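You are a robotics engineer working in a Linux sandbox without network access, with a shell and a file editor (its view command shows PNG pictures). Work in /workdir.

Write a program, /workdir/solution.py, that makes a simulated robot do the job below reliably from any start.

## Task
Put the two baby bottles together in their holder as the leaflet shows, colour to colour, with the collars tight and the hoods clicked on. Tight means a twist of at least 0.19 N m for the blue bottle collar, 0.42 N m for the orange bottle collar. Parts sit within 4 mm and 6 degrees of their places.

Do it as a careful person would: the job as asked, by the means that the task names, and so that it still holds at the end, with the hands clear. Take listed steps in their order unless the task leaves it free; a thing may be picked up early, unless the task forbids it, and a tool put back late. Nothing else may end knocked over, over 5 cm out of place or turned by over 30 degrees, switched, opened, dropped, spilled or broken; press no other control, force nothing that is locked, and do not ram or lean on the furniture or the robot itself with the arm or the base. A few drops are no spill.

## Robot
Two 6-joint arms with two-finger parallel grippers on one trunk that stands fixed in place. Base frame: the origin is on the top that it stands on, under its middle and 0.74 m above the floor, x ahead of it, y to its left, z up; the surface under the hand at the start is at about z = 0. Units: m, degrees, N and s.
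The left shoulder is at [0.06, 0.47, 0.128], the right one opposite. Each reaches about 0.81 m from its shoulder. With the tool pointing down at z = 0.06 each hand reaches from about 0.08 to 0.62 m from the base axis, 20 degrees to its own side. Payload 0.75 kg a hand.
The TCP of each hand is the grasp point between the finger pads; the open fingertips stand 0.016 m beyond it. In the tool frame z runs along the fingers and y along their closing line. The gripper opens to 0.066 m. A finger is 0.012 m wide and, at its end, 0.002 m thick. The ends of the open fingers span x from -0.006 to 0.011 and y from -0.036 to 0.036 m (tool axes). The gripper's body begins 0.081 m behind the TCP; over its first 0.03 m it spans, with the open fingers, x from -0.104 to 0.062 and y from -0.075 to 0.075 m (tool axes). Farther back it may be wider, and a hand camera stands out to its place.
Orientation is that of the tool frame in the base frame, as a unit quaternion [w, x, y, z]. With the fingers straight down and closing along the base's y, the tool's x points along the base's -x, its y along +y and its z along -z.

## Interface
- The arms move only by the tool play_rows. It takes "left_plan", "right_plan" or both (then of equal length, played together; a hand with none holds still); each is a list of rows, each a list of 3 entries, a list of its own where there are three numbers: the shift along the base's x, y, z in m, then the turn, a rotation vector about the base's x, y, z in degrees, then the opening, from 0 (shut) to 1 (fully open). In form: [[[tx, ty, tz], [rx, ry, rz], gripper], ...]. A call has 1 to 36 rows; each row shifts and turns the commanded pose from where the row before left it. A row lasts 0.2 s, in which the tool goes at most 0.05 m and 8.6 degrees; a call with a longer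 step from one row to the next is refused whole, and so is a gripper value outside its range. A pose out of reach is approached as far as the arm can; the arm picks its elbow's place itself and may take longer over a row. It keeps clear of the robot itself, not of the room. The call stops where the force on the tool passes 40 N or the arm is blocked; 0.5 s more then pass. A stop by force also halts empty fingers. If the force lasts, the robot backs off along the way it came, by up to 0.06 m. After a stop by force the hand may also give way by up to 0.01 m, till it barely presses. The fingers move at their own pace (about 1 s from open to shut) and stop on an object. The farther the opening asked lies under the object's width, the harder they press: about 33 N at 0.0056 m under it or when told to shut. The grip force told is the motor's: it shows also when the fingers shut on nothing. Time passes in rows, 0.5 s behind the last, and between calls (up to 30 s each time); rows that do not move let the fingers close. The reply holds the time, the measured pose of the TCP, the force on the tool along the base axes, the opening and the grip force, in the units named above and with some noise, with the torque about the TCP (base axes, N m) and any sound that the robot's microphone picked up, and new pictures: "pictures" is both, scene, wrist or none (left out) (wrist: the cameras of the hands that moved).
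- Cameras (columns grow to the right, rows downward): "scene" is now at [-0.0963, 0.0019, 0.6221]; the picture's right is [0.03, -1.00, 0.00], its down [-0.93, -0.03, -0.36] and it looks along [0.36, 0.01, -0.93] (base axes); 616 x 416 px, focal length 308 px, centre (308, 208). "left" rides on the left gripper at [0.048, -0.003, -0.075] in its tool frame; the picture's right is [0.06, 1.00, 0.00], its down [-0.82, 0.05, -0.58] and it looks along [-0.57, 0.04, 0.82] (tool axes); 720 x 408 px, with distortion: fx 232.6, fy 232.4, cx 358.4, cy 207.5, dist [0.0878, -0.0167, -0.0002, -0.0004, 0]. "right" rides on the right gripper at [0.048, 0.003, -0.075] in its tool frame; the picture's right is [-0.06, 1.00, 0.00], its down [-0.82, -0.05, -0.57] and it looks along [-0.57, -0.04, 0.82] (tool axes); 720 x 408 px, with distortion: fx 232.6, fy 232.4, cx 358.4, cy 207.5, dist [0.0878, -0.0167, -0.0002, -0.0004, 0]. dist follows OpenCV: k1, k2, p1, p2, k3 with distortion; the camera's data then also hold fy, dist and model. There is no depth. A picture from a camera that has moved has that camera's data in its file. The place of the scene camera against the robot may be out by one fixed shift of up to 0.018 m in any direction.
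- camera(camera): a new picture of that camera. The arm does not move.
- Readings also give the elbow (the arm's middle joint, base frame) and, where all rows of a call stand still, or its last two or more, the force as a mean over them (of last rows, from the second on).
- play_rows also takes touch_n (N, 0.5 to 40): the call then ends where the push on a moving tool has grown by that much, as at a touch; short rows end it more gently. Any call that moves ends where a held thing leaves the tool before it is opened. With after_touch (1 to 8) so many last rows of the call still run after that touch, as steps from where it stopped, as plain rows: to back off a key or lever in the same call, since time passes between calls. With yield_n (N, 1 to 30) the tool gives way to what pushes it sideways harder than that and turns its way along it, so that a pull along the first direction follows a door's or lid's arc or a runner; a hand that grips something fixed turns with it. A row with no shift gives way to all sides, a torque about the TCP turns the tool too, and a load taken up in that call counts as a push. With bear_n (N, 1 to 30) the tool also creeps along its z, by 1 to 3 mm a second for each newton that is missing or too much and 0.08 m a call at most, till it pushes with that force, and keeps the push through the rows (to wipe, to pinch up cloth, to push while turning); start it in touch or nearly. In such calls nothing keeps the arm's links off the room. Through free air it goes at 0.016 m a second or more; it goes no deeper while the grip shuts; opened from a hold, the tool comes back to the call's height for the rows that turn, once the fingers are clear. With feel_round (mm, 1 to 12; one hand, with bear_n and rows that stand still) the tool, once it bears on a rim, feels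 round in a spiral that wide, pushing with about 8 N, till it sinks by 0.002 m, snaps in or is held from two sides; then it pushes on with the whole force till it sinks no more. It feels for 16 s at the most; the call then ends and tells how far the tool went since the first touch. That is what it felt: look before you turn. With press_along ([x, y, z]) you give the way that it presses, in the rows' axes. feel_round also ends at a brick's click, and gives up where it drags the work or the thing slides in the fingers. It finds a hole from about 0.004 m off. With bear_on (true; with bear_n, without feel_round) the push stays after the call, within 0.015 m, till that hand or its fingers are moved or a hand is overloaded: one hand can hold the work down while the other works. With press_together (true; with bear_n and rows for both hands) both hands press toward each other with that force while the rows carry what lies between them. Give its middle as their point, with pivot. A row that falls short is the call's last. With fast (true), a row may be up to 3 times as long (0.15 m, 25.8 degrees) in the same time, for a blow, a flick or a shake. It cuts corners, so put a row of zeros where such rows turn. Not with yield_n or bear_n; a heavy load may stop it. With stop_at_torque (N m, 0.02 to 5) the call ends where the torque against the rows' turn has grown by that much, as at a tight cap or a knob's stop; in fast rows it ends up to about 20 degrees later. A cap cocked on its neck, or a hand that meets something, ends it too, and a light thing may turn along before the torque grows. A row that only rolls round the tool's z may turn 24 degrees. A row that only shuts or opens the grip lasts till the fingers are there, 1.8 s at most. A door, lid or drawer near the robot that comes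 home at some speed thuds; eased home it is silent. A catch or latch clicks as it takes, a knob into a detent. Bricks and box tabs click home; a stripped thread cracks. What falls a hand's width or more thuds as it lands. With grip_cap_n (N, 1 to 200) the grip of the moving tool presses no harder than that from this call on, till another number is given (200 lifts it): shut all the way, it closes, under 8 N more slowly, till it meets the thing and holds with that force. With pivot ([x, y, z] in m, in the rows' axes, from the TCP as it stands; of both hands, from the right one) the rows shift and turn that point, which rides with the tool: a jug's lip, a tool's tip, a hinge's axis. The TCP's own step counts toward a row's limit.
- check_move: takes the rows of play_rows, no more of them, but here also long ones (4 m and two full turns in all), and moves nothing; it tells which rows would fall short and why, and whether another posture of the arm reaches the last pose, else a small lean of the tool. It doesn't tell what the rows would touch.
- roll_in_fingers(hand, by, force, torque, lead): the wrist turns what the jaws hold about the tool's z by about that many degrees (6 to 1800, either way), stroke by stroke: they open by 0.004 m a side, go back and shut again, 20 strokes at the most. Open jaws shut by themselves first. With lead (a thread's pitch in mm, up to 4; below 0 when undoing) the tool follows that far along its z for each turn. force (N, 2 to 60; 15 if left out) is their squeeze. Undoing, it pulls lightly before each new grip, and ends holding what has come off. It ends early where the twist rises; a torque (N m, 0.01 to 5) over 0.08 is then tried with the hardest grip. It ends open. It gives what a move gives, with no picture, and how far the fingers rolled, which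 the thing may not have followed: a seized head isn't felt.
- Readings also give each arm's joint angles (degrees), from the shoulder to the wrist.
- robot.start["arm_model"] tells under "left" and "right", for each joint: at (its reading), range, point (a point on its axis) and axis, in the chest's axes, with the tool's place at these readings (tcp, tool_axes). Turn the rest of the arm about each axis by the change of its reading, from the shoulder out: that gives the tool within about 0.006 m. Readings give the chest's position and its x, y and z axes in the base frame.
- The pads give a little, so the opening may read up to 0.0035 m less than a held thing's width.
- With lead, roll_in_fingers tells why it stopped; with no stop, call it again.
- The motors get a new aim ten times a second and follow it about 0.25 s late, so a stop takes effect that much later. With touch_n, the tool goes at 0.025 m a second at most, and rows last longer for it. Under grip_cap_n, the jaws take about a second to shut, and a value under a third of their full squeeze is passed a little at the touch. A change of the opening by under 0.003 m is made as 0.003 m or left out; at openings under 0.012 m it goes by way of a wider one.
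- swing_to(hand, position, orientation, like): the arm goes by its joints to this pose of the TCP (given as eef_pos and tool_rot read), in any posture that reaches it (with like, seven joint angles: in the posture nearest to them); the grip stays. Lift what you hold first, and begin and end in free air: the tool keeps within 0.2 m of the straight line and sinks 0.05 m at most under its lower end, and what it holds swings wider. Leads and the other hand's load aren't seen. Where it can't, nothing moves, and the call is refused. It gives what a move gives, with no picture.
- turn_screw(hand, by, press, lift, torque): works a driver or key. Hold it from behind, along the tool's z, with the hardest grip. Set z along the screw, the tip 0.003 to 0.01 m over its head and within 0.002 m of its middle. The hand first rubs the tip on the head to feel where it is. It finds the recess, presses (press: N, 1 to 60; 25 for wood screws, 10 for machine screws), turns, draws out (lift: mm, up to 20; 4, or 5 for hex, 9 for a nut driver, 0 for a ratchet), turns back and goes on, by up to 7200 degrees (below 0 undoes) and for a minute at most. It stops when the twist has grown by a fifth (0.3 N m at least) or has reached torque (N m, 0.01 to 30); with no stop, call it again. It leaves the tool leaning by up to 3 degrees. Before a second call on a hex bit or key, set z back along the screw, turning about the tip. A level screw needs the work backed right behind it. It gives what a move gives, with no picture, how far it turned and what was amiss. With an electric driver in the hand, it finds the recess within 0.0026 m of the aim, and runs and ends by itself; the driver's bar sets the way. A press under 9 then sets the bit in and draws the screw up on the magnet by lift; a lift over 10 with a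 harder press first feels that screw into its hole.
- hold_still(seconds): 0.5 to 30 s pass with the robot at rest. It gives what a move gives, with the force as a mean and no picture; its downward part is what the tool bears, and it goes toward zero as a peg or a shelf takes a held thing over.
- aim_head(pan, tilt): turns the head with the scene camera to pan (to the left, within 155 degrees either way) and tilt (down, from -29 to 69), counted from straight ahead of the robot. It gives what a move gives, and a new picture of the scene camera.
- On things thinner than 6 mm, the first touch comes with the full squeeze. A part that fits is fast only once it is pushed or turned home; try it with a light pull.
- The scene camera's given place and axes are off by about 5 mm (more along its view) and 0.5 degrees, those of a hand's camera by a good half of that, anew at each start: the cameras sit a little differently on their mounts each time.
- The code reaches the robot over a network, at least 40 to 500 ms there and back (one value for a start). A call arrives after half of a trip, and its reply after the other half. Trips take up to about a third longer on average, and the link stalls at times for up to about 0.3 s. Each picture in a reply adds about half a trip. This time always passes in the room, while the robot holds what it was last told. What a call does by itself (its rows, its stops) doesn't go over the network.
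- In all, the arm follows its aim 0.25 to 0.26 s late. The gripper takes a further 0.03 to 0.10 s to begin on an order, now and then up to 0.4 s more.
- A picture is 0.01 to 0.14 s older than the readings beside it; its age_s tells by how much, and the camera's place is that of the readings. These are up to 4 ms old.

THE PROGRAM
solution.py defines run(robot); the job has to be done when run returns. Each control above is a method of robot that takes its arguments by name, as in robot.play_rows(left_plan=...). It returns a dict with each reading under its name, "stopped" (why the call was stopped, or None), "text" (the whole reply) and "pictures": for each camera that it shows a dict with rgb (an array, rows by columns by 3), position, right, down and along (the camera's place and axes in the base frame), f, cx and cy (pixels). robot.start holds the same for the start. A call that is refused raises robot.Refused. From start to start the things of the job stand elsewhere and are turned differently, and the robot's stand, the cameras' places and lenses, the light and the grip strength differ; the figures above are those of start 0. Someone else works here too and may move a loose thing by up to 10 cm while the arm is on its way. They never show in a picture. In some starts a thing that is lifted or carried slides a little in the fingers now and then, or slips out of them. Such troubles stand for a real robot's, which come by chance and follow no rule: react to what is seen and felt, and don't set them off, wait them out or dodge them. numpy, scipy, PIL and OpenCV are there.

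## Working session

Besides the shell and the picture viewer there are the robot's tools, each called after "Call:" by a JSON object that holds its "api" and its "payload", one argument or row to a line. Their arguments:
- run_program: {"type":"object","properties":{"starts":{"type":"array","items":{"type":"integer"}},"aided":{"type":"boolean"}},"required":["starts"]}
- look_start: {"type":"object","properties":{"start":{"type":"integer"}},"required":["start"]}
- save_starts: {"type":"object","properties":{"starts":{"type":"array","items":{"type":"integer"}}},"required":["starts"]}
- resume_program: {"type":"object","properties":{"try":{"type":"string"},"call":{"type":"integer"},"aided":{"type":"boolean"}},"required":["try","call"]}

Start 0 reads:
time_s: 0.0
left_eef_pos: [0.3538, 0.2205, 0.2345]
left_tool_rot: [-0.006, 0.003, 1.0, 0.004]
left_force: [1.1, 0.1, 1.2]
left_ft_torque: [0.06, 0.01, 0.01]
left_opening: 0.0659
left_grip_force: 0.0
left_joint angles: [40.3, 5.6, 0.0, 81.9, 0.1, 93.3, 40.0]
left_elbow: [0.1281, 0.4128, 0.4211]
right_eef_pos: [0.3433, -0.0811, 0.2082]
right_tool_rot: [-0.005, -0.002, 1.0, -0.007]
right_force: [1.0, -0.2, -0.2]
right_ft_torque: [-0.04, 0.01, 0.03]
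right_opening: 0.0659
right_grip_force: 0.1
right_joint angles: [53.9, 26.6, 0.0, 56.1, 0.0, 98.4, 53.7]
right_elbow: [0.1699, -0.3179, 0.3699]
chest position: [-0.0002, -0.0001, 0.1278]
chest axes: [[1.0, -0.0002, 0.0], [0.0002, 1.0, 0.0], [0.0, 0.0, 1.0]]
head pan, tilt: [1.7, 68.8]
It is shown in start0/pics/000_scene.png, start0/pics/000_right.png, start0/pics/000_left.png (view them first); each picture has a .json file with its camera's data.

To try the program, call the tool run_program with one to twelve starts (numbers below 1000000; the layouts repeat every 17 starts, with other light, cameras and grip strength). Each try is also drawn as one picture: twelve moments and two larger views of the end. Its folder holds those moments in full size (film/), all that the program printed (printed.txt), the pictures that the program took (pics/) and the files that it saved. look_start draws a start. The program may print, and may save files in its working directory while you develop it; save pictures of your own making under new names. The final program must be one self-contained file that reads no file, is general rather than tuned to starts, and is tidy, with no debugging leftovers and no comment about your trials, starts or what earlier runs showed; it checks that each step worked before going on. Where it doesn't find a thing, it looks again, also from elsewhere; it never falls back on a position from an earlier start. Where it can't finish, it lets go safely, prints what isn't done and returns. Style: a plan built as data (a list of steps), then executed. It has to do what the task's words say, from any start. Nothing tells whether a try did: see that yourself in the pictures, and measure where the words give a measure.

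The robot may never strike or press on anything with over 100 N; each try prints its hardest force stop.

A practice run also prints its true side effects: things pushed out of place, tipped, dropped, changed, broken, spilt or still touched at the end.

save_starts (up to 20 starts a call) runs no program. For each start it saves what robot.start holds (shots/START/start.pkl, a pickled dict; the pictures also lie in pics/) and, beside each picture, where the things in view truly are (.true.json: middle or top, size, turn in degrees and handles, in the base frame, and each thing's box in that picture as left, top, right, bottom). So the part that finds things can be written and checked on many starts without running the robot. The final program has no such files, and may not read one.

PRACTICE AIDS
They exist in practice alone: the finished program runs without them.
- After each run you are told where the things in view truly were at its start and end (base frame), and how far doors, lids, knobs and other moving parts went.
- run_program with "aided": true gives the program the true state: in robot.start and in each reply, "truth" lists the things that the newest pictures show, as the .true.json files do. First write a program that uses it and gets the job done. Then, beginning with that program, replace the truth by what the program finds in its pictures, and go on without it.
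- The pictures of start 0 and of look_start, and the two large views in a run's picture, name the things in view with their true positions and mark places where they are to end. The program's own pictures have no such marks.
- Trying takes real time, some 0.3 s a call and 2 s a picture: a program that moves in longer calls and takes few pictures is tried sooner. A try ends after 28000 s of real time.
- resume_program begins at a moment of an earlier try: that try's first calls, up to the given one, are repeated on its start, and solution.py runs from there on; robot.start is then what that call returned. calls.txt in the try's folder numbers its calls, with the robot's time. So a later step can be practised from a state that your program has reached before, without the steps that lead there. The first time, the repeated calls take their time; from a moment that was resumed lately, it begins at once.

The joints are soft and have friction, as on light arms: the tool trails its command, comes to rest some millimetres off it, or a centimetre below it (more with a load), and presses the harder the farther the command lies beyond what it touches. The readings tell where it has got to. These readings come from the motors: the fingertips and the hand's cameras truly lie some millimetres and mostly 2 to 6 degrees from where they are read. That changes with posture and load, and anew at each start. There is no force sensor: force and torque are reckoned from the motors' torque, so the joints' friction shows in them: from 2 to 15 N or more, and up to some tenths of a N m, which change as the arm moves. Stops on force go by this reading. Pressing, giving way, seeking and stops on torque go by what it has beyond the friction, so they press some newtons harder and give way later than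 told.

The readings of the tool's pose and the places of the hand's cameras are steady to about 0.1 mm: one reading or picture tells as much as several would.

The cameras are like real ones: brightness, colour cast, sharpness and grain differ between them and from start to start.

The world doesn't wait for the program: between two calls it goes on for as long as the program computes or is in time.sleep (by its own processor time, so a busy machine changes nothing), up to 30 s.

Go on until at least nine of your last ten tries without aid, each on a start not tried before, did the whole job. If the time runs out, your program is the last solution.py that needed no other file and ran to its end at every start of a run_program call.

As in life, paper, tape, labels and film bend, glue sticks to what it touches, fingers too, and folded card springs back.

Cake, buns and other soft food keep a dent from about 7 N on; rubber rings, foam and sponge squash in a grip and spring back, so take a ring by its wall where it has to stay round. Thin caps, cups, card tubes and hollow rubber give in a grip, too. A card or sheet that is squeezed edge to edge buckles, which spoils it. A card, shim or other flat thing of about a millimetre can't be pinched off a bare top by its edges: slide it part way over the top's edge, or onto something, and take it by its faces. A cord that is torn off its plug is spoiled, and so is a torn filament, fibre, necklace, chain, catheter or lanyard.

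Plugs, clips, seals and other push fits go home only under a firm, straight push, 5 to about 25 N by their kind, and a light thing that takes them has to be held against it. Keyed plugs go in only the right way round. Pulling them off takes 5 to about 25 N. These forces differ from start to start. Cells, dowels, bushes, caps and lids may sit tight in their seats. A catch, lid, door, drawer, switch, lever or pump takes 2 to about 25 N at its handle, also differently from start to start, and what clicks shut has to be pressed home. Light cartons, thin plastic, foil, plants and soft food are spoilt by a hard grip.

```bash
cd /workdir && ls -laR . | head -60 && cat start0/pics/*.json; nproc; free -g; python3 -V
```

```text
.:
total 16
drwxr-xr-x  4 agent agent 4096 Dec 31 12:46 .
drwxr-xr-x 22 root  root  4096 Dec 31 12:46 ..
drwxr-xr-x  2 agent agent 4096 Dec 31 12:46 pics
drwxr-xr-x  3 agent agent 4096 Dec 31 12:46 start0

./pics:
total 8
drwxr-xr-x 2 agent agent 4096 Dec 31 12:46 .
drwxr-xr-x 4 agent agent 4096 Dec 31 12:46 ..

./start0:
total 12
drwxr-xr-x 3 agent agent 4096 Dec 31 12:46 .
drwxr-xr-x 4 agent agent 4096 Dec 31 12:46 ..
drwxr-xr-x 2 agent agent 4096 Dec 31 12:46 pics

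./start0/pics:
total 1092
drwxr-xr-x 2 agent agent   4096 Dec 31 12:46 .
drwxr-xr-x 3 agent agent   4096 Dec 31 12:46 ..
-rw-r--r-- 1 agent agent    275 Jan  1  1970 000_left.json
-rw-r--r-- 1 agent agent 348058 Jan  1  1970 000_left.png
-rw-r--r-- 1 agent agent    279 Jan  1  1970 000_right.json
-rw-r--r-- 1 agent agent 410197 Jan  1  1970 000_right.png
-rw-r--r-- 1 agent agent    198 Jan  1  1970 000_scene.json
-rw-r--r-- 1 agent agent 335305 Jan  1  1970 000_scene.png
{"position": [0.3077, 0.2166, 0.31], "right": [-0.0541, 0.9985, 0.0084], "down": [0.8243, 0.0399, 0.5648], "along": [0.5637, 0.0374, -0.8251], "f": 232.6, "cx": 358.4, "cy": 207.5, "fy": 232.4, "dist": [0.0878, -0.0167, -0.0002, -0.0004, 0], "model": "radial", "age_s": 0.11}{"position": [0.2968, -0.0771, 0.2848], "right": [0.0581, 0.9982, -0.0148], "down": [0.8235, -0.0395, 0.566], "along": [0.5644, -0.045, -0.8242], "f": 232.6, "cx": 358.4, "cy": 207.5, "fy": 232.4, "dist": [0.0878, -0.0167, -0.0002, -0.0004, 0], "model": "radial", "age_s": 0.083}{"position": [-0.0963, 0.0019, 0.6221], "right": [0.0292, -0.9996, 0.0], "down": [-0.9316, -0.0272, -0.3624], "along": [0.3622, 0.0106, -0.932], "f": 308.3, "cx": 308.0, "cy": 208.0, "age_s": 0.098}2
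               total        used        free      shared  buff/cache   available
Mem:               3           0           3           0           0           3
Swap:              0           0           0
Python 3.13.15
```

View /workdir/start0/pics/000_scene.png

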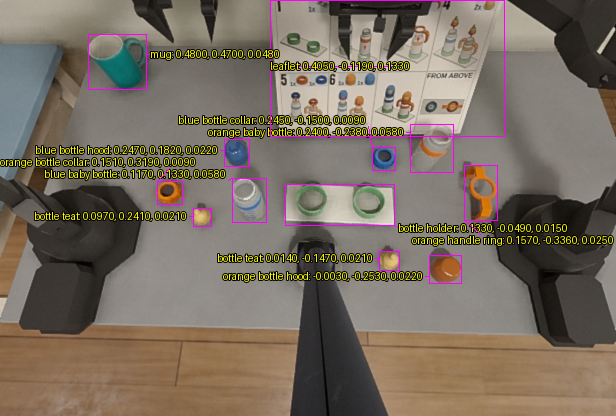

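View /workdir/start0/pics/000_right.png

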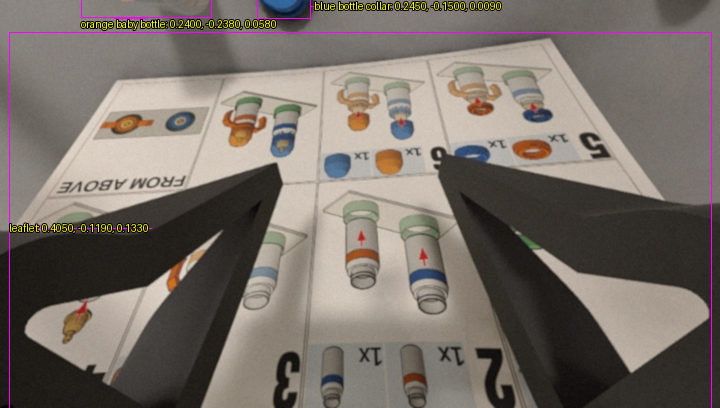

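View /workdir/start0/pics/000_left.png

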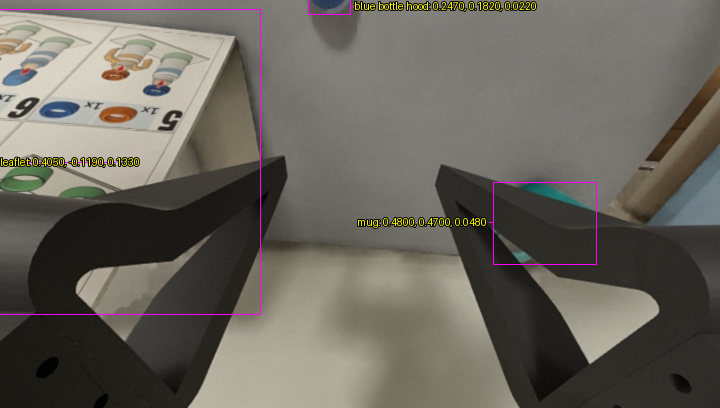

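Call:
{"api": "save_starts", "payload": {
  "starts": [0,1,2,3,4,5,6,7,8,9,10,11,12,13,14,15,16]
}}

```text
shots/0: start.pkl, pics/000_scene.true.json, pics/000_right.true.json, pics/000_left.true.json
shots/1: start.pkl, pics/000_scene.true.json, pics/000_right.true.json, pics/000_left.true.json
shots/2: start.pkl, pics/000_scene.true.json, pics/000_right.true.json, pics/000_left.true.json
shots/3: start.pkl, pics/000_scene.true.json, pics/000_right.true.json, pics/000_left.true.json
shots/4: start.pkl, pics/000_scene.true.json, pics/000_right.true.json, pics/000_left.true.json
shots/5: start.pkl, pics/000_scene.true.json, pics/000_right.true.json, pics/000_left.true.json
shots/6: start.pkl, pics/000_scene.true.json, pics/000_right.true.json, pics/000_left.true.json
shots/7: start.pkl, pics/000_scene.true.json, pics/000_right.true.json, pics/000_left.true.json
shots/8: start.pkl, pics/000_scene.true.json, pics/000_right.true.json, pics/000_left.true.json
shots/9: start.pkl, pics/000_scene.true.json, pics/000_right.true.json, pics/000_left.true.json
shots/10: start.pkl, pics/000_scene.true.json, pics/000_right.true.json, pics/000_left.true.json
shots/11: start.pkl, pics/000_scene.true.json, pics/000_right.true.json, pics/000_left.true.json
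shots/12: start.pkl, pics/000_scene.true.json, pics/000_right.true.json, pics/000_left.true.json
shots/13: start.pkl, pics/000_scene.true.json, pics/000_right.true.json, pics/000_left.true.json
shots/14: start.pkl, pics/000_scene.true.json, pics/000_right.true.json, pics/000_left.true.json
shots/15: start.pkl, pics/000_scene.true.json, pics/000_right.true.json, pics/000_left.true.json
shots/16: start.pkl, pics/000_scene.true.json, pics/000_right.true.json, pics/000_left.true.json
```

Call:
{"api": "look_start", "payload": {
  "start": 1
}}

```text
time_s: 0.0
left_eef_pos: [0.3951, 0.4697, 0.2031]
left_tool_rot: [-0.007, 0.004, 1.0, 0.001]
left_force: [1.2, 0.7, -0.1]
left_ft_torque: [0.01, -0.01, 0.01]
left_opening: 0.066
left_grip_force: 0.1
left_joint angles: [0.1, -3.8, 0.0, 99.3, -0.1, 85.4, -0.3]
left_elbow: [0.1, 0.47, 0.4309]
right_eef_pos: [0.3309, -0.2975, 0.3178]
right_tool_rot: [-0.006, 0.0, 1.0, -0.004]
right_force: [-0.1, -0.4, 0.3]
right_ft_torque: [-0.06, -0.02, 0.0]
right_opening: 0.066
right_grip_force: 0.1
right_joint angles: [32.5, -4.4, 0.0, 77.7, 0.0, 107.5, 32.4]
right_elbow: [0.091, -0.4498, 0.4319]
chest position: [-0.0001, 0.0001, 0.128]
chest axes: [[1.0, -0.0002, 0.0], [0.0002, 1.0, 0.0], [0.0, 0.0, 1.0]]
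head pan, tilt: [-7.8, 58.6]
pictures: runs/002_start1/pics/000_scene.png, runs/002_start1/pics/000_right.png, runs/002_start1/pics/000_left.png
```

```bash
cd /workdir && cat shots/0/pics/000_scene.true.json; echo; python3 -c "
import pickle
d=pickle.load(open('shots/0/start.pkl','rb'))
for k,v in d.items():
    if k=='pictures':
        for c,p in v.items(): print(c,{a:(b if a!='rgb' else b.shape) for a,b in p.items()})
    else: print(k,':',v)
"; pip list 2>/dev/null
```

```text
{"time_s": 0.0, "things": [{"name": "bottle holder", "centre": [0.133, -0.049, 0.015], "size": [0.23, 0.085, 0.03], "yaw": -91.0, "tilt": 0, "foot_top_z": [0.0, 0.03], "box": [285, 184, 394, 225]}, {"name": "blue baby bottle", "centre": [0.117, 0.133, 0.058], "size": [0.054, 0.054, 0.115], "yaw": 179.0, "tilt": 0, "foot_top_z": [0.0, 0.115], "box": [232, 178, 266, 222]}, {"name": "bottle teat", "centre": [0.097, 0.241, 0.021], "size": [0.038, 0.038, 0.041], "yaw": 99.0, "tilt": 0, "foot_top_z": [0.0, 0.041], "box": [193, 208, 211, 226]}, {"name": "orange baby bottle", "centre": [0.24, -0.238, 0.058], "size": [0.054, 0.054, 0.115], "yaw": 61.0, "tilt": 0, "foot_top_z": [0.0, 0.115], "box": [410, 124, 453, 172]}, {"name": "bottle teat", "centre": [0.014, -0.147, 0.021], "size": [0.038, 0.038, 0.041], "yaw": 0.0, "tilt": 0, "foot_top_z": [0.0, 0.041], "box": [379, 251, 399, 270]}, {"name": "orange handle ring", "centre": [0.157, -0.336, 0.025], "size": [0.114, 0.052, 0.05], "yaw": -180.0, "tilt": 0, "foot_top_z": [0.0, 0.05], "box": [464, 165, 497, 220]}, {"name": "blue bottle collar", "centre": [0.245, -0.15, 0.009], "size": [0.05, 0.05, 0.017], "yaw": -111.0, "tilt": 0, "foot_top_z": [0.0, 0.017], "box": [372, 147, 395, 170]}, {"name": "blue bottle hood", "centre": [0.247, 0.182, 0.022], "size":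 [0.05, 0.05, 0.044], "yaw": 15.0, "tilt": 0, "foot_top_z": [0.0, 0.044], "box": [224, 139, 249, 166]}, {"name": "orange bottle collar", "centre": [0.151, 0.319, 0.009], "size": [0.05, 0.05, 0.017], "yaw": -113.0, "tilt": 0, "foot_top_z": [0.0, 0.017], "box": [157, 181, 182, 204]}, {"name": "orange bottle hood", "centre": [-0.003, -0.253, 0.022], "size": [0.05, 0.05, 0.044], "yaw": 128.0, "tilt": 0, "foot_top_z": [0.0, 0.044], "box": [429, 255, 461, 283]}, {"name": "leaflet", "centre": [0.405, -0.119, 0.133], "size": [0.42, 0.193, 0.265], "yaw": -88.0, "tilt": 0, "foot_top_z": [0.0, 0.265], "box": [270, 0, 504, 136]}, {"name": "mug", "centre": [0.48, 0.47, 0.048], "size": [0.116, 0.078, 0.095], "yaw": -50.0, "tilt": 0, "foot_top_z": [0.0, 0.095], "handles": [[0.515, 0.429, 0.056]], "box": [88, 34, 146, 89]}]}
stopped : None
text : time_s: 0.0
left_eef_pos: [0.3538, 0.2205, 0.2345]
left_tool_rot: [-0.006, 0.003, 1.0, 0.004]
left_force: [1.1, 0.1, 1.2]
left_ft_torque: [0.06, 0.01, 0.01]
left_opening: 0.0659
left_grip_force: 0.0
left_joint angles: [40.3, 5.6, 0.0, 81.9, 0.1, 93.3, 40.0]
left_elbow: [0.1281, 0.4128, 0.4211]
right_eef_pos: [0.3433, -0.0811, 0.2082]
right_tool_rot: [-0.005, -0.002, 1.0, -0.007]
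right_force: [1.0, -0.2, -0.2]
right_ft_torque: [-0.04, 0.01, 0.03]
right_opening: 0.0659
right_grip_force: 0.1
right_joint angles: [53.9, 26.6, 0.0, 56.1, 0.0, 98.4, 53.7]
right_elbow: [0.1699, -0.3179, 0.3699]
chest position: [-0.0002, -0.0001, 0.1278]
chest axes: [[1.0, -0.0002, 0.0], [0.0002, 1.0, 0.0], [0.0, 0.0, 1.0]]
head pan, tilt: [1.7, 68.8]
time_s : 0.0
left_eef_pos : [0.3538, 0.2205, 0.2345]
left_tool_rot : [-0.006, 0.003, 1.0, 0.004]
left_force : [1.1, 0.1, 1.2]
left_ft_torque : [0.06, 0.01, 0.01]
left_opening : 0.0659
left_grip_force : 0.0
left_joint angles : [40.3, 5.6, 0.0, 81.9, 0.1, 93.3, 40.0]
left_elbow : [0.1281, 0.4128, 0.4211]
right_eef_pos : [0.3433, -0.0811, 0.2082]
right_tool_rot : [-0.005, -0.002, 1.0, -0.007]
right_force : [1.0, -0.2, -0.2]
right_ft_torque : [-0.04, 0.01, 0.03]
right_opening : 0.0659
right_grip_force : 0.1
right_joint angles : [53.9, 26.6, 0.0, 56.1, 0.0, 98.4, 53.7]
right_elbow : [0.1699, -0.3179, 0.3699]
chest position : [-0.0002, -0.0001, 0.1278]
chest axes : [[1.0, -0.0002, 0.0], [0.0002, 1.0, 0.0], [0.0, 0.0, 1.0]]
head pan, tilt : [1.7, 68.8]
scene {'position': array([-0.0963,  0.0019,  0.6221]), 'right': array([ 0.0292, -0.9996,  0.    ]), 'down': array([-0.9316, -0.0272, -0.3624]), 'along': array([ 0.3622,  0.0106, -0.932 ]), 'f': 308.3, 'cx': 308.0, 'cy': 208.0, 'age_s': 0.098, 'rgb': (416, 616, 3)}
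right {'position': array([ 0.2968, -0.0771,  0.2848]), 'right': array([ 0.0581,  0.9982, -0.0148]), 'down': array([ 0.8235, -0.0395,  0.566 ]), 'along': array([ 0.5644, -0.045 , -0.8242]), 'f': 232.6, 'cx': 358.4, 'cy': 207.5, 'fy': 232.4, 'dist': array([ 0.0878, -0.0167, -0.0002, -0.0004,  0.    ]), 'model': 'radial', 'age_s': 0.083, 'rgb': (408, 720, 3)}
left {'position': array([0.3077, 0.2166, 0.31  ]), 'right': array([-0.0541,  0.9985,  0.0084]), 'down': array([0.8243, 0.0399, 0.5648]), 'along': array([ 0.5637,  0.0374, -0.8251]), 'f': 232.6, 'cx': 358.4, 'cy': 207.5, 'fy': 232.4, 'dist': array([ 0.0878, -0.0167, -0.0002, -0.0004,  0.    ]), 'model': 'radial', 'age_s': 0.11, 'rgb': (408, 720, 3)}
arm_model : {'left': {'at': [40.27, 5.59, 0.0, 81.89, 0.15, 93.34, 39.99], 'range': [[-175.0, 175.0], [-104.0, 70.0], [0.0, 0.0], [2.0, 178.0], [-175.0, 175.0], [-105.0, 126.0], [-175.0, 175.0]], 'point': [[0.06, 0.47, -0.048], [0.06, 0.47, 0.0], [0.06, 0.47, 0.0], [0.1275, 0.4128, 0.2928], [0.28, 0.2836, 0.3016], [0.3562, 0.2191, 0.306], [0.3549, 0.2198, 0.2013]], 'axis': [[0.0, 0.0, -1.0], [0.6464, 0.763, 0.0], [0.0, 0.0, 0.0], [0.6464, 0.763, 0.0], [-0.7622, 0.6458, -0.044], [0.6465, 0.7629, -0.0025], [0.0126, -0.0074, 0.9999]], 'slides': [False, False, False, False, False, False, False], 'tcp': [0.3537, 0.2205, 0.1063], 'tool_axes': [[-0.9999, 0.0043, 0.0119], [0.0044, 1.0, 0.0073], [-0.0118, 0.0074, -0.9999]]}, 'right': {'at': [53.92, 26.59, 0.0, 56.08, 0.04, 98.4, 53.7], 'range': [[-175.0, 175.0], [-104.0, 70.0], [0.0, 0.0], [2.0, 178.0], [-175.0, 175.0], [-105.0, 126.0], [-175.0, 175.0]], 'point': [[0.06, -0.47, -0.048], [0.06, -0.47, 0.0], [0.06, -0.47, 0.0], [0.1704, -0.3184, 0.2417], [0.2873, -0.1581, 0.2672], [0.3457, -0.078, 0.28], [0.3445, -0.0795, 0.1752]], 'axis':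 [[0.0, 0.0, 1.0], [-0.8082, 0.5889, 0.0], [0.0, 0.0, 0.0], [-0.8082, 0.5889, 0.0], [0.5841, 0.8016, 0.1277], [-0.8083, 0.5888, 0.0007], [-0.0116, -0.0146, -0.9998]], 'slides': [False, False, False, False, False, False, False], 'tcp': [0.3434, -0.0809, 0.0802], 'tool_axes': [[-0.9999, -0.0031, 0.0108], [-0.0032, 0.9999, -0.0146], [-0.0108, -0.0146, -0.9998]]}}
```

```bash
cd /workdir && mkdir -p tmp && python3 -c "
from PIL import Image
for g in range(3):
    ids=list(range(g*6,min(17,g*6+6)))
    im=Image.new('RGB',(616*2,416*3))
    for k,i in enumerate(ids):
        im.paste(Image.open(f'shots/{i}/pics/000_scene.png'),((k%2)*616,(k//2)*416))
    im.save(f'tmp/m{g}.png')
"
```

```text
(no output)
```

```bash
cd /workdir && ls tmp shots && python3 -c "import cv2, scipy, numpy, PIL; print(cv2.__version__, scipy.__version__, numpy.__version__, PIL.__version__)"; python3 -c "import matplotlib" ; python3 -c "import mujoco"; python3 -c "import sklearn"
```

```text
shots:
0
1
10
11
12
13
14
15
16
2
3
4
5
6
7
8
9

tmp:
m0.png
m1.png
m2.png
4.12.0 1.16.1 2.3.5 12.3.0Traceback (most recent call last):
  File "<string>", line 1, in <module>
    import matplotlib
ModuleNotFoundError: No module named 'matplotlib'
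Traceback (most recent call last):
  File "<string>", line 1, in <module>
    import sklearn
ModuleNotFoundError: No module named 'sklearn'
```

View /workdir/tmp/m0.png

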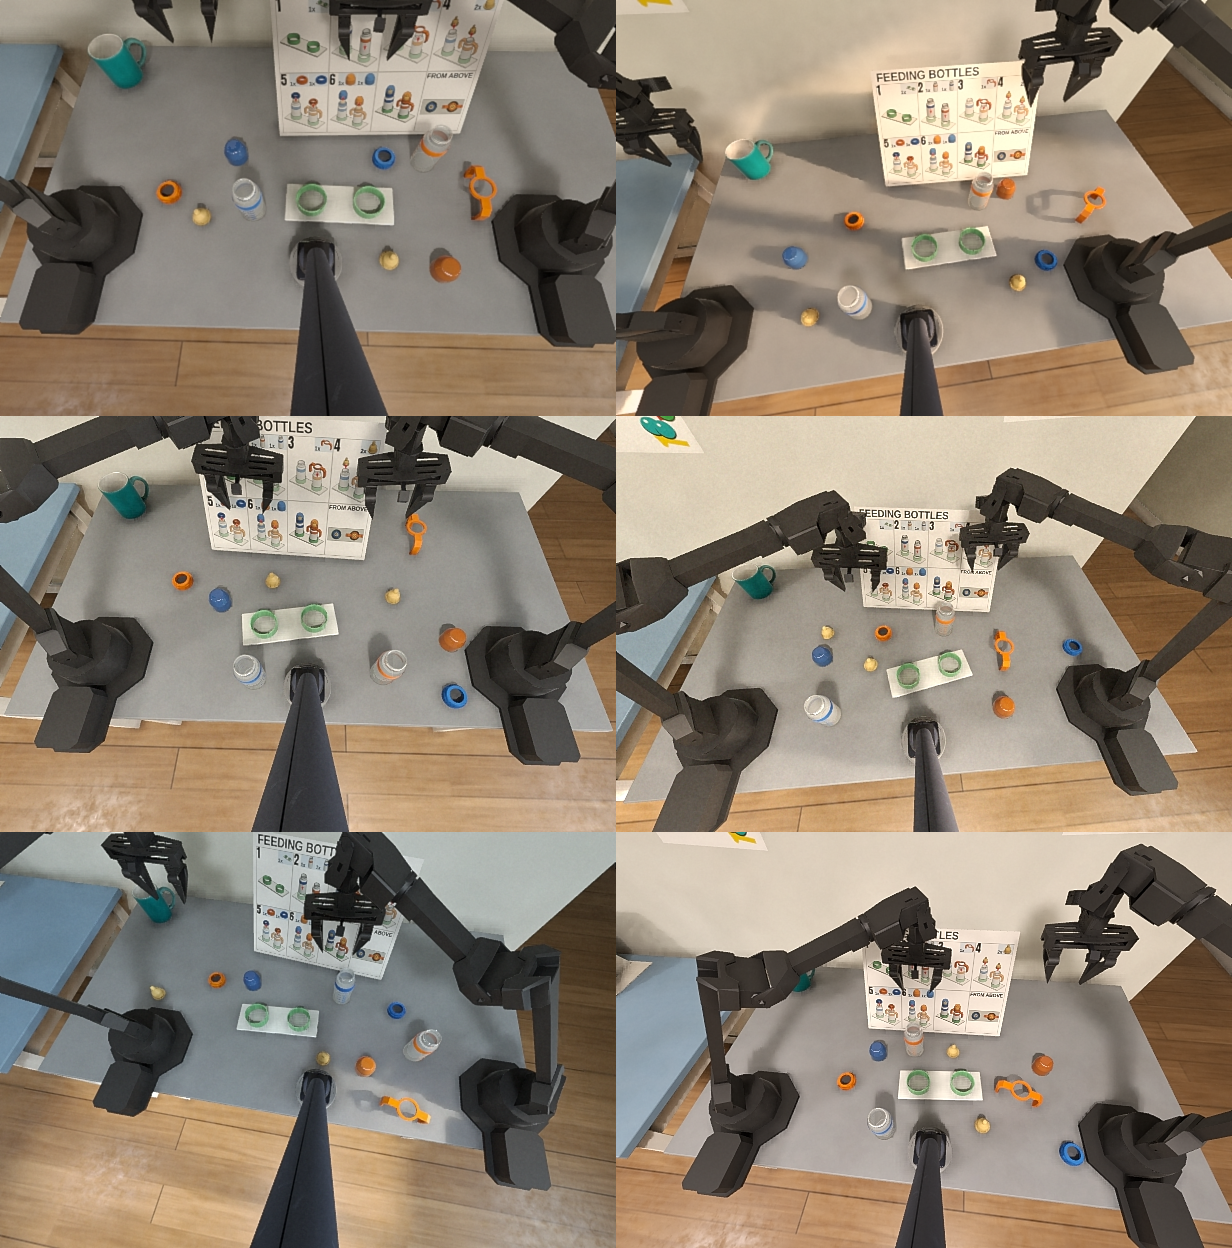

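View /workdir/tmp/m1.png

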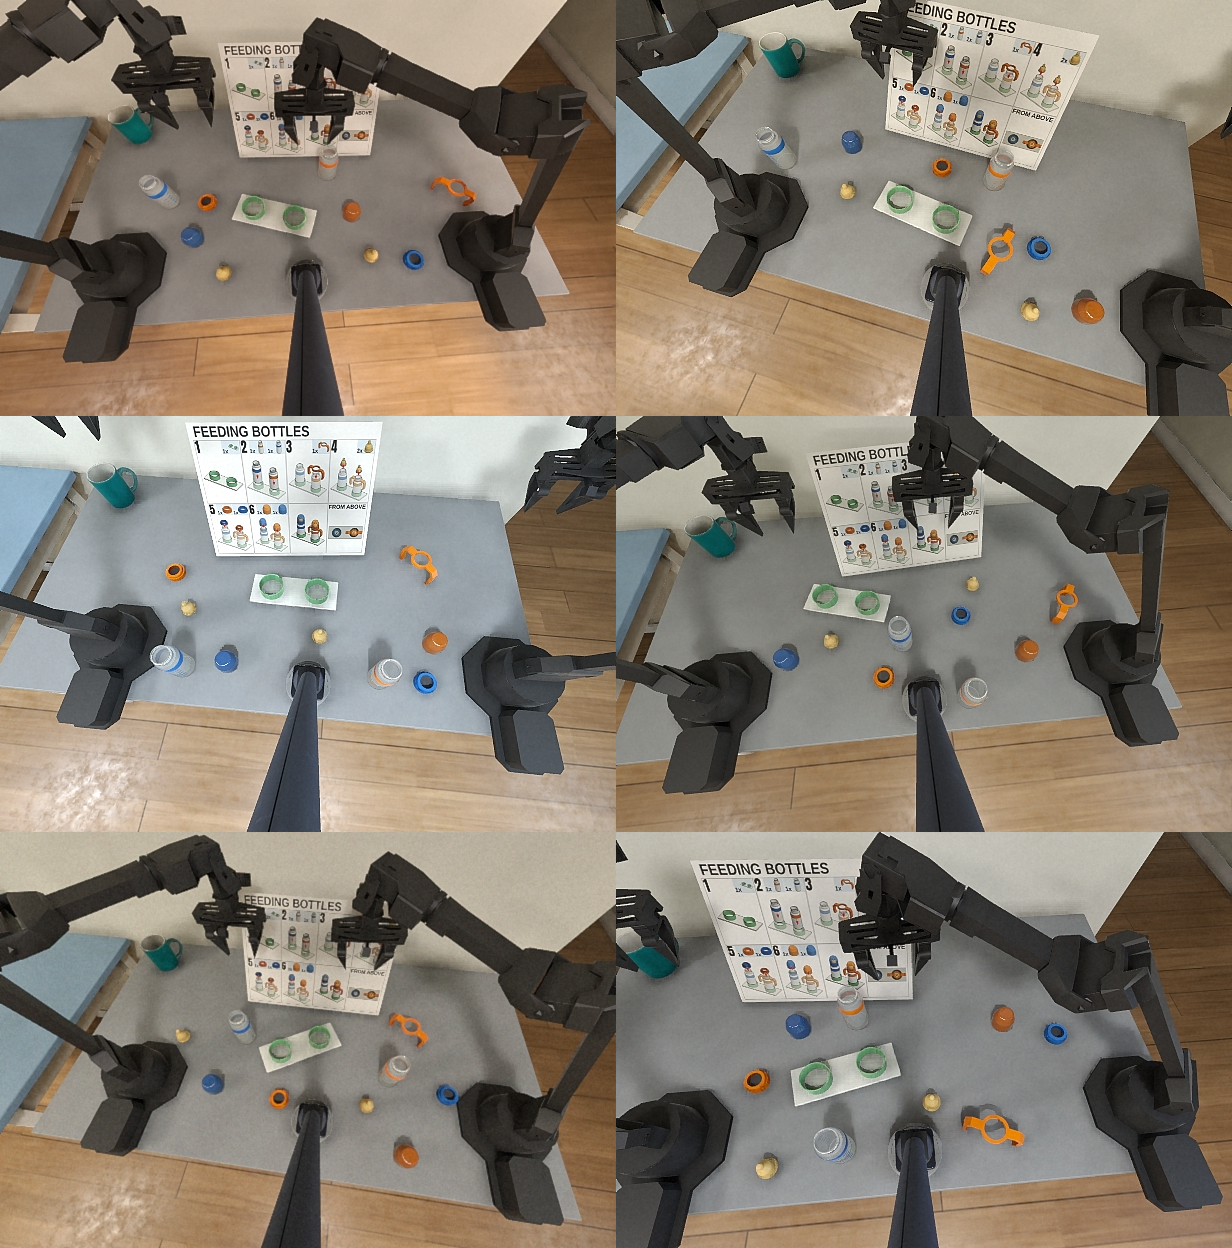

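View /workdir/tmp/m2.png

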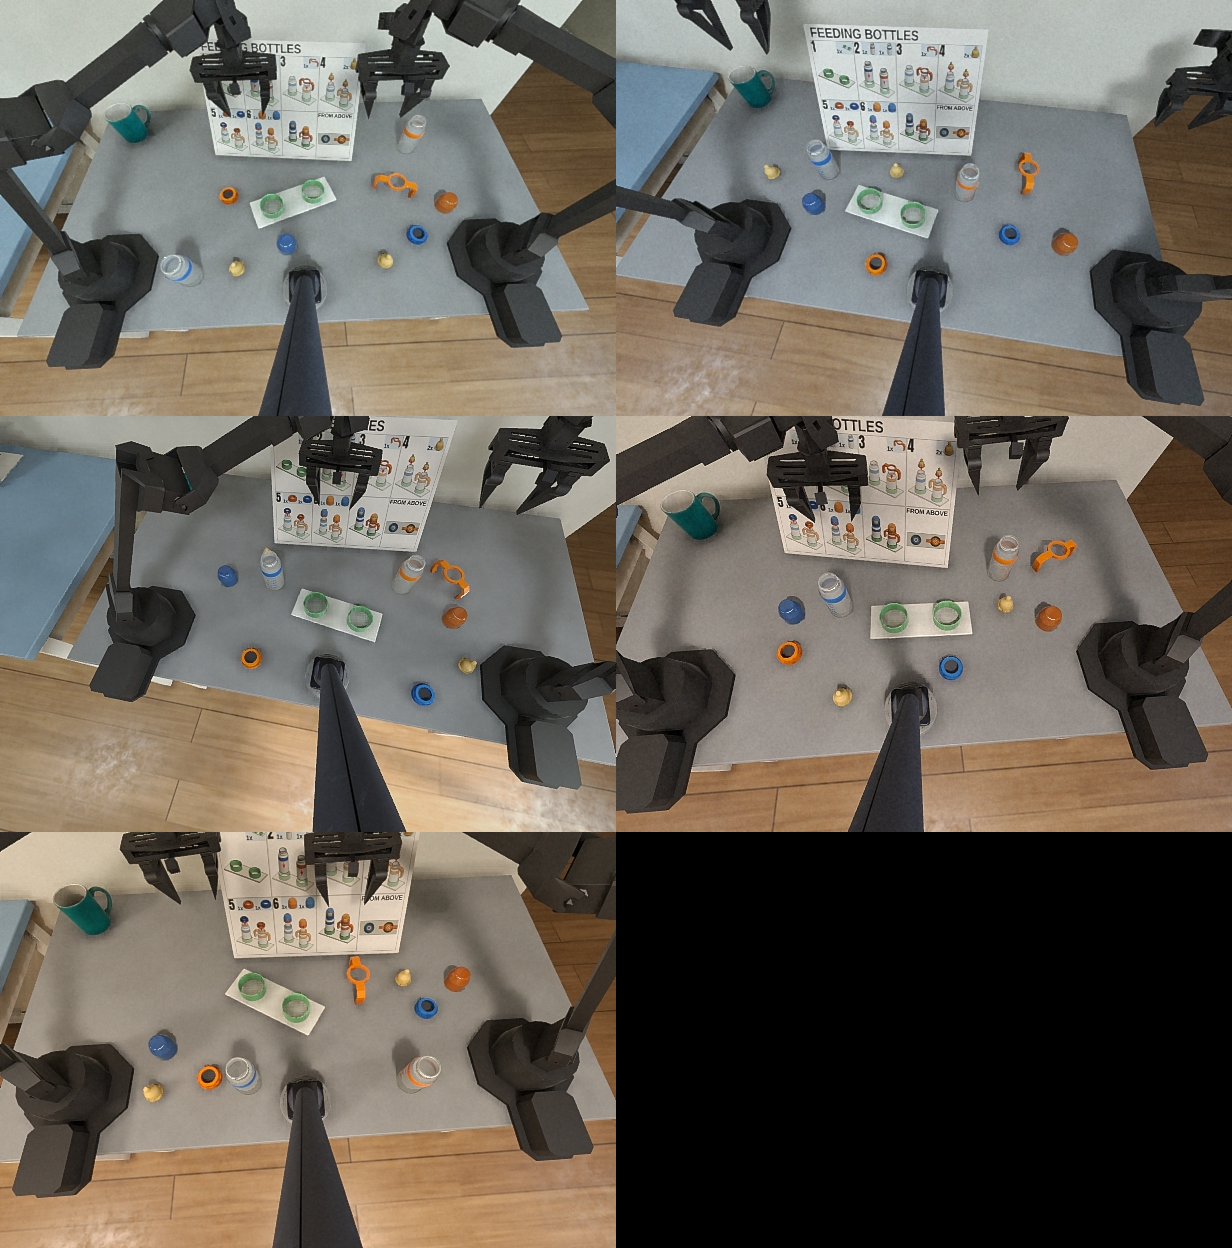

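```bash
cd /workdir && python3 -c "
import json
for i in range(17):
    d=json.load(open(f'shots/{i}/pics/000_scene.true.json'))
    print(i, ' | '.join('%s %.3f %.3f%s'%(t['name'].replace('bottle ','').replace('baby ','').replace('orange ','o').replace('blue ','b')[:6],t['centre'][0],t['centre'][1], (' y%d'%t['yaw']) if t['name'] in ('bottle holder','orange handle ring','leaflet') else '') for t in d['things']))
s=set()
for i in range(17):
    d=json.load(open(f'shots/{i}/pics/000_scene.true.json'))
    for t in d['things']: s.add((t['name'],tuple(t['size']),tuple(t['foot_top_z'])))
for x in sorted(s): print(x)
"
python3 -c "
import pickle
for i in range(17):
    d=pickle.load(open(f'/workdir/shots/{i}/start.pkl','rb'))
    p=d['pictures']
    print(i,d['left_eef_pos'],d['right_eef_pos'],d['chest position'],d['head pan, tilt'],p['scene']['position'],p['scene']['f'],p['left']['f'],p['right']['f'],p['left']['cx'],p['left']['cy'], d['arm_model']['left']['point'][1], d['arm_model']['right']['point'][1])
"
```

```text
0 holder 0.133 -0.049 y-91 | bbottl 0.117 0.133 | teat 0.097 0.241 | obottl 0.240 -0.238 | teat 0.014 -0.147 | ohandl 0.157 -0.336 y-180 | bcolla 0.245 -0.150 | bhood 0.247 0.182 | ocolla 0.151 0.319 | ohood -0.003 -0.253 | leafle 0.405 -0.119 y-88 | mug 0.480 0.470
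1 holder 0.188 -0.098 y-89 | bbottl 0.070 0.126 | teat 0.064 0.237 | obottl 0.309 -0.204 | teat 0.075 -0.242 | ohandl 0.246 -0.494 y132 | bcolla 0.119 -0.329 | bhood 0.208 0.282 | ocolla 0.296 0.140 | ohood 0.333 -0.290 | mug 0.530 0.420 | leafle 0.487 -0.166 y-92
2 holder 0.158 0.047 y99 | bbottl 0.024 0.120 | teat 0.276 0.097 | obottl 0.041 -0.168 | teat 0.238 -0.211 | ohandl 0.430 -0.283 y179 | bcolla -0.007 -0.322 | bhood 0.212 0.222 | ocolla 0.272 0.332 | ohood 0.123 -0.337 | leafle 0.461 0.058 y-93
3 holder 0.175 -0.029 y102 | bbottl 0.077 0.231 | teat 0.323 0.273 | obottl 0.315 -0.087 | teat 0.208 0.135 | ohandl 0.218 -0.243 y173 | bcolla 0.220 -0.464 | bhood 0.240 0.274 | ocolla 0.311 0.102 | ohood 0.063 -0.210 | leafle 0.491 -0.050 y-97
4 holder 0.185 0.138 y-86 | bbottl 0.292 -0.033 | teat 0.209 0.512 | obottl 0.150 -0.247 | teat 0.091 -0.006 | ohandl -0.011 -0.218 y-105 | bcolla 0.272 -0.197 | bhood 0.295 0.242 | ocolla 0.286 0.354 | ohood 0.085 -0.118 | leafle 0.491 0.051 y-96 | mug 0.530 0.620
5 holder 0.174 -0.012 y-85 | bbottl 0.042 0.118 | teat 0.282 -0.044 | obottl 0.282 0.072 | teat 0.075 -0.126 | ohandl 0.161 -0.219 y-108 | bcolla 0.031 -0.334 | bhood 0.256 0.179 | ocolla 0.157 0.250 | ohood 0.256 -0.300 | leafle 0.446 0.024 y-89
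6 holder 0.193 0.080 y72 | bbottl 0.258 0.386 | teat 0.038 0.210 | obottl 0.322 -0.084 | teat 0.058 -0.173 | ohandl 0.221 -0.435 y-127 | bcolla 0.038 -0.281 | bhood 0.137 0.299 | ocolla 0.244 0.275 | ohood 0.181 -0.138 | leafle 0.488 -0.024 y-93
7 holder 0.164 0.094 y-99 | bbottl 0.209 0.482 | teat 0.165 0.289 | obottl 0.292 -0.058 | teat 0.006 -0.184 | ohandl 0.108 -0.094 y159 | bcolla 0.146 -0.188 | bhood 0.302 0.329 | ocolla 0.296 0.078 | ohood 0.037 -0.295 | leafle 0.461 0.046 y-93
8 holder 0.244 0.060 y-91 | bbottl 0.018 0.302 | teat 0.167 0.327 | obottl 0.033 -0.164 | teat 0.124 -0.018 | ohandl 0.348 -0.267 y-139 | bcolla 0.033 -0.273 | bhood 0.037 0.199 | ocolla 0.271 0.392 | ohood 0.131 -0.299 | mug 0.530 0.620 | leafle 0.454 0.094 y-84
9 holder 0.286 0.189 y75 | bbottl 0.153 0.044 | teat 0.171 0.226 | obottl 0.000 -0.104 | teat 0.308 -0.166 | ohandl 0.216 -0.392 y-32 | bcolla 0.214 -0.119 | bhood 0.130 0.331 | ocolla 0.064 0.093 | ohood 0.096 -0.266 | leafle 0.486 0.006 y-86 | mug 0.530 0.570
10 holder 0.207 0.062 y-61 | bbottl 0.219 0.228 | teat 0.191 0.414 | obottl 0.145 -0.191 | teat 0.061 -0.134 | ohandl 0.290 -0.245 y51 | bcolla 0.116 -0.345 | bhood 0.060 0.276 | ocolla 0.047 0.093 | ohood -0.045 -0.226 | leafle 0.441 0.045 y-90 | mug 0.480 0.570
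11 holder 0.178 0.141 y-77 | bbottl 0.019 0.143 | teat -0.003 0.281 | obottl 0.311 0.117 | teat 0.097 -0.040 | ohandl 0.024 -0.151 y-113 | bcolla 0.233 -0.345 | bhood 0.298 0.251 | ocolla 0.174 0.330 | ohood 0.277 -0.227 | leafle 0.469 0.185 y-94 | mug 0.530 0.620
12 holder 0.243 0.025 y110 | bbottl 0.047 0.275 | teat 0.060 0.165 | obottl 0.420 -0.332 | teat 0.063 -0.201 | ohandl 0.265 -0.259 y70 | bcolla 0.127 -0.296 | bhood 0.114 0.042 | ocolla 0.268 0.206 | ohood 0.211 -0.392 | leafle 0.492 0.043 y-96
13 holder 0.188 0.126 y-101 | bbottl 0.282 0.323 | teat 0.251 0.477 | obottl 0.267 -0.058 | teat 0.306 0.134 | ohandl 0.342 -0.216 y3 | bcolla 0.164 -0.179 | bhood 0.172 0.328 | ocolla 0.043 0.133 | ohood 0.156 -0.308 | leafle 0.470 0.151 y-85 | mug 0.530 0.620
14 holder 0.172 -0.001 y-99 | bbottl 0.239 0.184 | teat 0.316 0.221 | obottl 0.291 -0.165 | teat 0.092 -0.331 | ohandl 0.321 -0.286 y41 | bcolla 0.004 -0.229 | bhood 0.226 0.314 | ocolla 0.015 0.190 | ohood 0.213 -0.302 | leafle 0.487 0.016 y-84
15 holder 0.203 -0.032 y-91 | bbottl 0.249 0.151 | teat 0.039 0.138 | obottl 0.321 -0.234 | teat 0.225 -0.233 | ohandl 0.344 -0.375 y114 | bcolla 0.083 -0.089 | bhood 0.239 0.261 | ocolla 0.142 0.258 | ohood 0.179 -0.321 | leafle 0.475 0.079 y-101
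16 holder 0.250 0.058 y58 | bbottl 0.055 0.118 | teat 0.045 0.315 | obottl 0.034 -0.224 | teat 0.286 -0.257 | ohandl 0.281 -0.140 y-179 | bcolla 0.204 -0.297 | bhood 0.144 0.304 | ocolla 0.070 0.201 | ohood 0.271 -0.384 | leafle 0.470 -0.055 y-92 | mug 0.530 0.520
('blue baby bottle', (0.054, 0.054, 0.115), (0.0, 0.115))
('blue bottle collar', (0.05, 0.05, 0.017), (0.0, 0.017))
('blue bottle hood', (0.05, 0.05, 0.044), (0.0, 0.044))
('bottle holder', (0.23, 0.085, 0.03), (0.0, 0.03))
('bottle teat', (0.038, 0.038, 0.041), (0.0, 0.041))
('leaflet', (0.42, 0.193, 0.265), (0.0, 0.265))
('mug', (0.116, 0.078, 0.095), (0.0, 0.095))
('orange baby bottle', (0.054, 0.054, 0.115), (0.0, 0.115))
('orange bottle collar', (0.05, 0.05, 0.017), (0.0, 0.017))
('orange bottle hood', (0.05, 0.05, 0.044), (0.0, 0.044))
('orange handle ring', (0.114, 0.052, 0.05), (0.0, 0.05))
0 [0.3538, 0.2205, 0.2345] [0.3433, -0.0811, 0.2082] [-0.0002, -0.0001, 0.1278] [1.7, 68.8] [-0.0963  0.0019  0.6221] 308.3 232.6 232.6 358.4 207.5 [0.06, 0.47, 0.0] [0.06, -0.47, 0.0]
1 [0.3951, 0.4697, 0.2031] [0.3309, -0.2975, 0.3178] [-0.0001, 0.0001, 0.128] [-7.8, 58.6] [-0.0814 -0.0109  0.6347] 268.7 232.6 232.6 358.4 207.5 [0.06, 0.47, 0.0] [0.06, -0.47, 0.0]
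2 [0.3264, 0.1331, 0.2104] [0.3158, -0.1565, 0.2112] [0.0001, 0.0, 0.1278] [1.4, 66.1] [-0.092   0.0017  0.6252] 274.1 232.6 232.6 358.4 207.5 [0.06, 0.47, 0.0] [0.06, -0.47, 0.0]
3 [0.3239, 0.1381, 0.2107] [0.3714, -0.1885, 0.2104] [-0.0, 0.0001, 0.1279] [-4.0, 56.8] [-0.0782 -0.0057  0.6374] 233.2 232.6 232.6 358.4 207.5 [0.06, 0.47, 0.0] [0.06, -0.47, 0.0]
4 [0.3487, 0.4023, 0.2401] [0.289, 0.0049, 0.2081] [0.0001, -0.0, 0.1281] [10.1, 68.8] [-0.0972  0.0111  0.6221] 237.4 232.6 232.6 358.4 207.5 [0.06, 0.47, 0.0] [0.06, -0.47, 0.0]
5 [0.3455, 0.0681, 0.2088] [0.3328, -0.2524, 0.2757] [0.0001, 0.0002, 0.128] [6.2, 57.4] [-0.0793  0.0089  0.6365] 235.4 232.6 232.6 358.4 207.5 [0.06, 0.47, 0.0] [0.06, -0.47, 0.0]
6 [0.2882, 0.205, 0.2791] [0.2866, -0.0362, 0.2094] [0.0, -0.0, 0.1282] [-3.7, 64.8] [-0.0901 -0.0046  0.6267] 233.1 232.6 232.6 358.4 207.5 [0.06, 0.47, 0.0] [0.06, -0.47, 0.0]
7 [0.3621, 0.2062, 0.2102] [0.3955, -0.4695, 0.2052] [0.0, -0.0, 0.128] [15.6, 66.4] [-0.0949  0.0182  0.6248] 272.5 232.6 232.6 358.4 207.5 [0.06, 0.47, 0.0] [0.06, -0.47, 0.0]
8 [0.3741, 0.4586, 0.3156] [0.3955, -0.4691, 0.2035] [0.0001, -0.0001, 0.128] [5.1, 68.8] [-0.0965  0.0057  0.6221] 261.8 232.6 232.6 358.4 207.5 [0.06, 0.47, 0.0] [0.06, -0.47, 0.0]
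9 [0.3646, 0.2875, 0.2118] [0.349, -0.0526, 0.209] [-0.0001, 0.0, 0.128] [-5.7, 64.9] [-0.0904 -0.0069  0.6266] 253.4 232.6 232.6 358.4 207.5 [0.06, 0.47, 0.0] [0.06, -0.47, 0.0]
10 [0.3519, 0.2247, 0.2111] [0.3451, -0.0723, 0.2094] [-0.0, -0.0, 0.1281] [7.6, 63.3] [-0.0882  0.0096  0.6286] 230.3 232.6 232.6 358.4 207.5 [0.06, 0.47, 0.0] [0.06, -0.47, 0.0]
11 [0.3018, 0.4027, 0.2528] [0.2891, 0.0044, 0.2077] [-0.0, 0.0, 0.1279] [-5.0, 62.9] [-0.0871 -0.0064  0.6291] 301.2 232.6 232.6 358.4 207.5 [0.06, 0.47, 0.0] [0.06, -0.47, 0.0]
12 [0.3353, 0.1088, 0.2512] [0.3031, -0.1814, 0.2649] [-0.0, -0.0001, 0.1279] [-2.7, 62.7] [-0.0868 -0.0035  0.6293] 254.7 232.6 232.6 358.4 207.5 [0.06, 0.47, 0.0] [0.06, -0.47, 0.0]
13 [0.3182, 0.3683, 0.3413] [0.3951, -0.4693, 0.2035] [0.0002, 0.0001, 0.128] [8.4, 64.5] [-0.0901  0.0103  0.6271] 258.7 232.6 232.6 358.4 207.5 [0.06, 0.47, 0.0] [0.06, -0.47, 0.0]
14 [0.3492, 0.0459, 0.2083] [0.3283, -0.2583, 0.2731] [0.0, -0.0002, 0.128] [10.6, 68.8] [-0.0973  0.0117  0.6221] 251.1 232.6 232.6 358.4 207.5 [0.06, 0.47, 0.0] [0.06, -0.47, 0.0]
15 [0.3306, 0.1223, 0.2092] [0.3124, -0.1647, 0.2742] [0.0, -0.0001, 0.128] [-4.5, 64.9] [-0.0903 -0.0055  0.6266] 296.4 232.6 232.6 358.4 207.5 [0.06, 0.47, 0.0] [0.06, -0.47, 0.0]
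16 [0.3746, 0.182, 0.2101] [0.3404, -0.0907, 0.2096] [0.0, -0.0001, 0.128] [-3.5, 67.5] [-0.0944 -0.0041  0.6235] 287.3 232.6 232.6 358.4 207.5 [0.06, 0.47, 0.0] [0.06, -0.47, 0.0]
```

View /workdir/runs/002_start1/pics/000_scene.png

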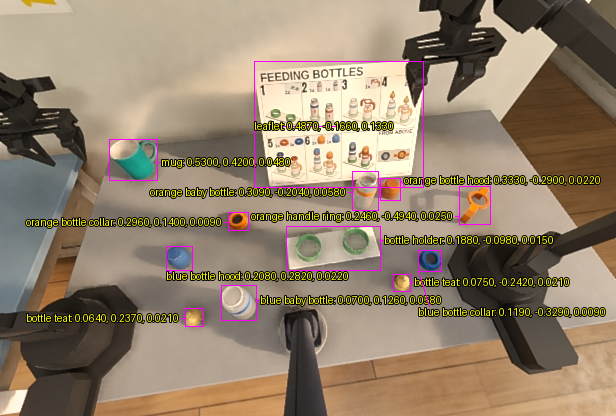

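```bash
cd /workdir && python3 -c "
from PIL import Image
im=Image.new('RGB',(1440,816*2))
for k,(i,c) in enumerate([(0,'right'),(16,'right')]):
    im.paste(Image.open(f'shots/{i}/pics/000_{c}.png').rotate(180).resize((1440,816),Image.LANCZOS),(0,k*816))
im.save('tmp/leaf.png')
Image.open('shots/8/pics/000_scene.png').crop((180,0,390,150)).resize((1260,900),Image.LANCZOS).save('tmp/leaf2.png')
"
```

```text
(no output)
```

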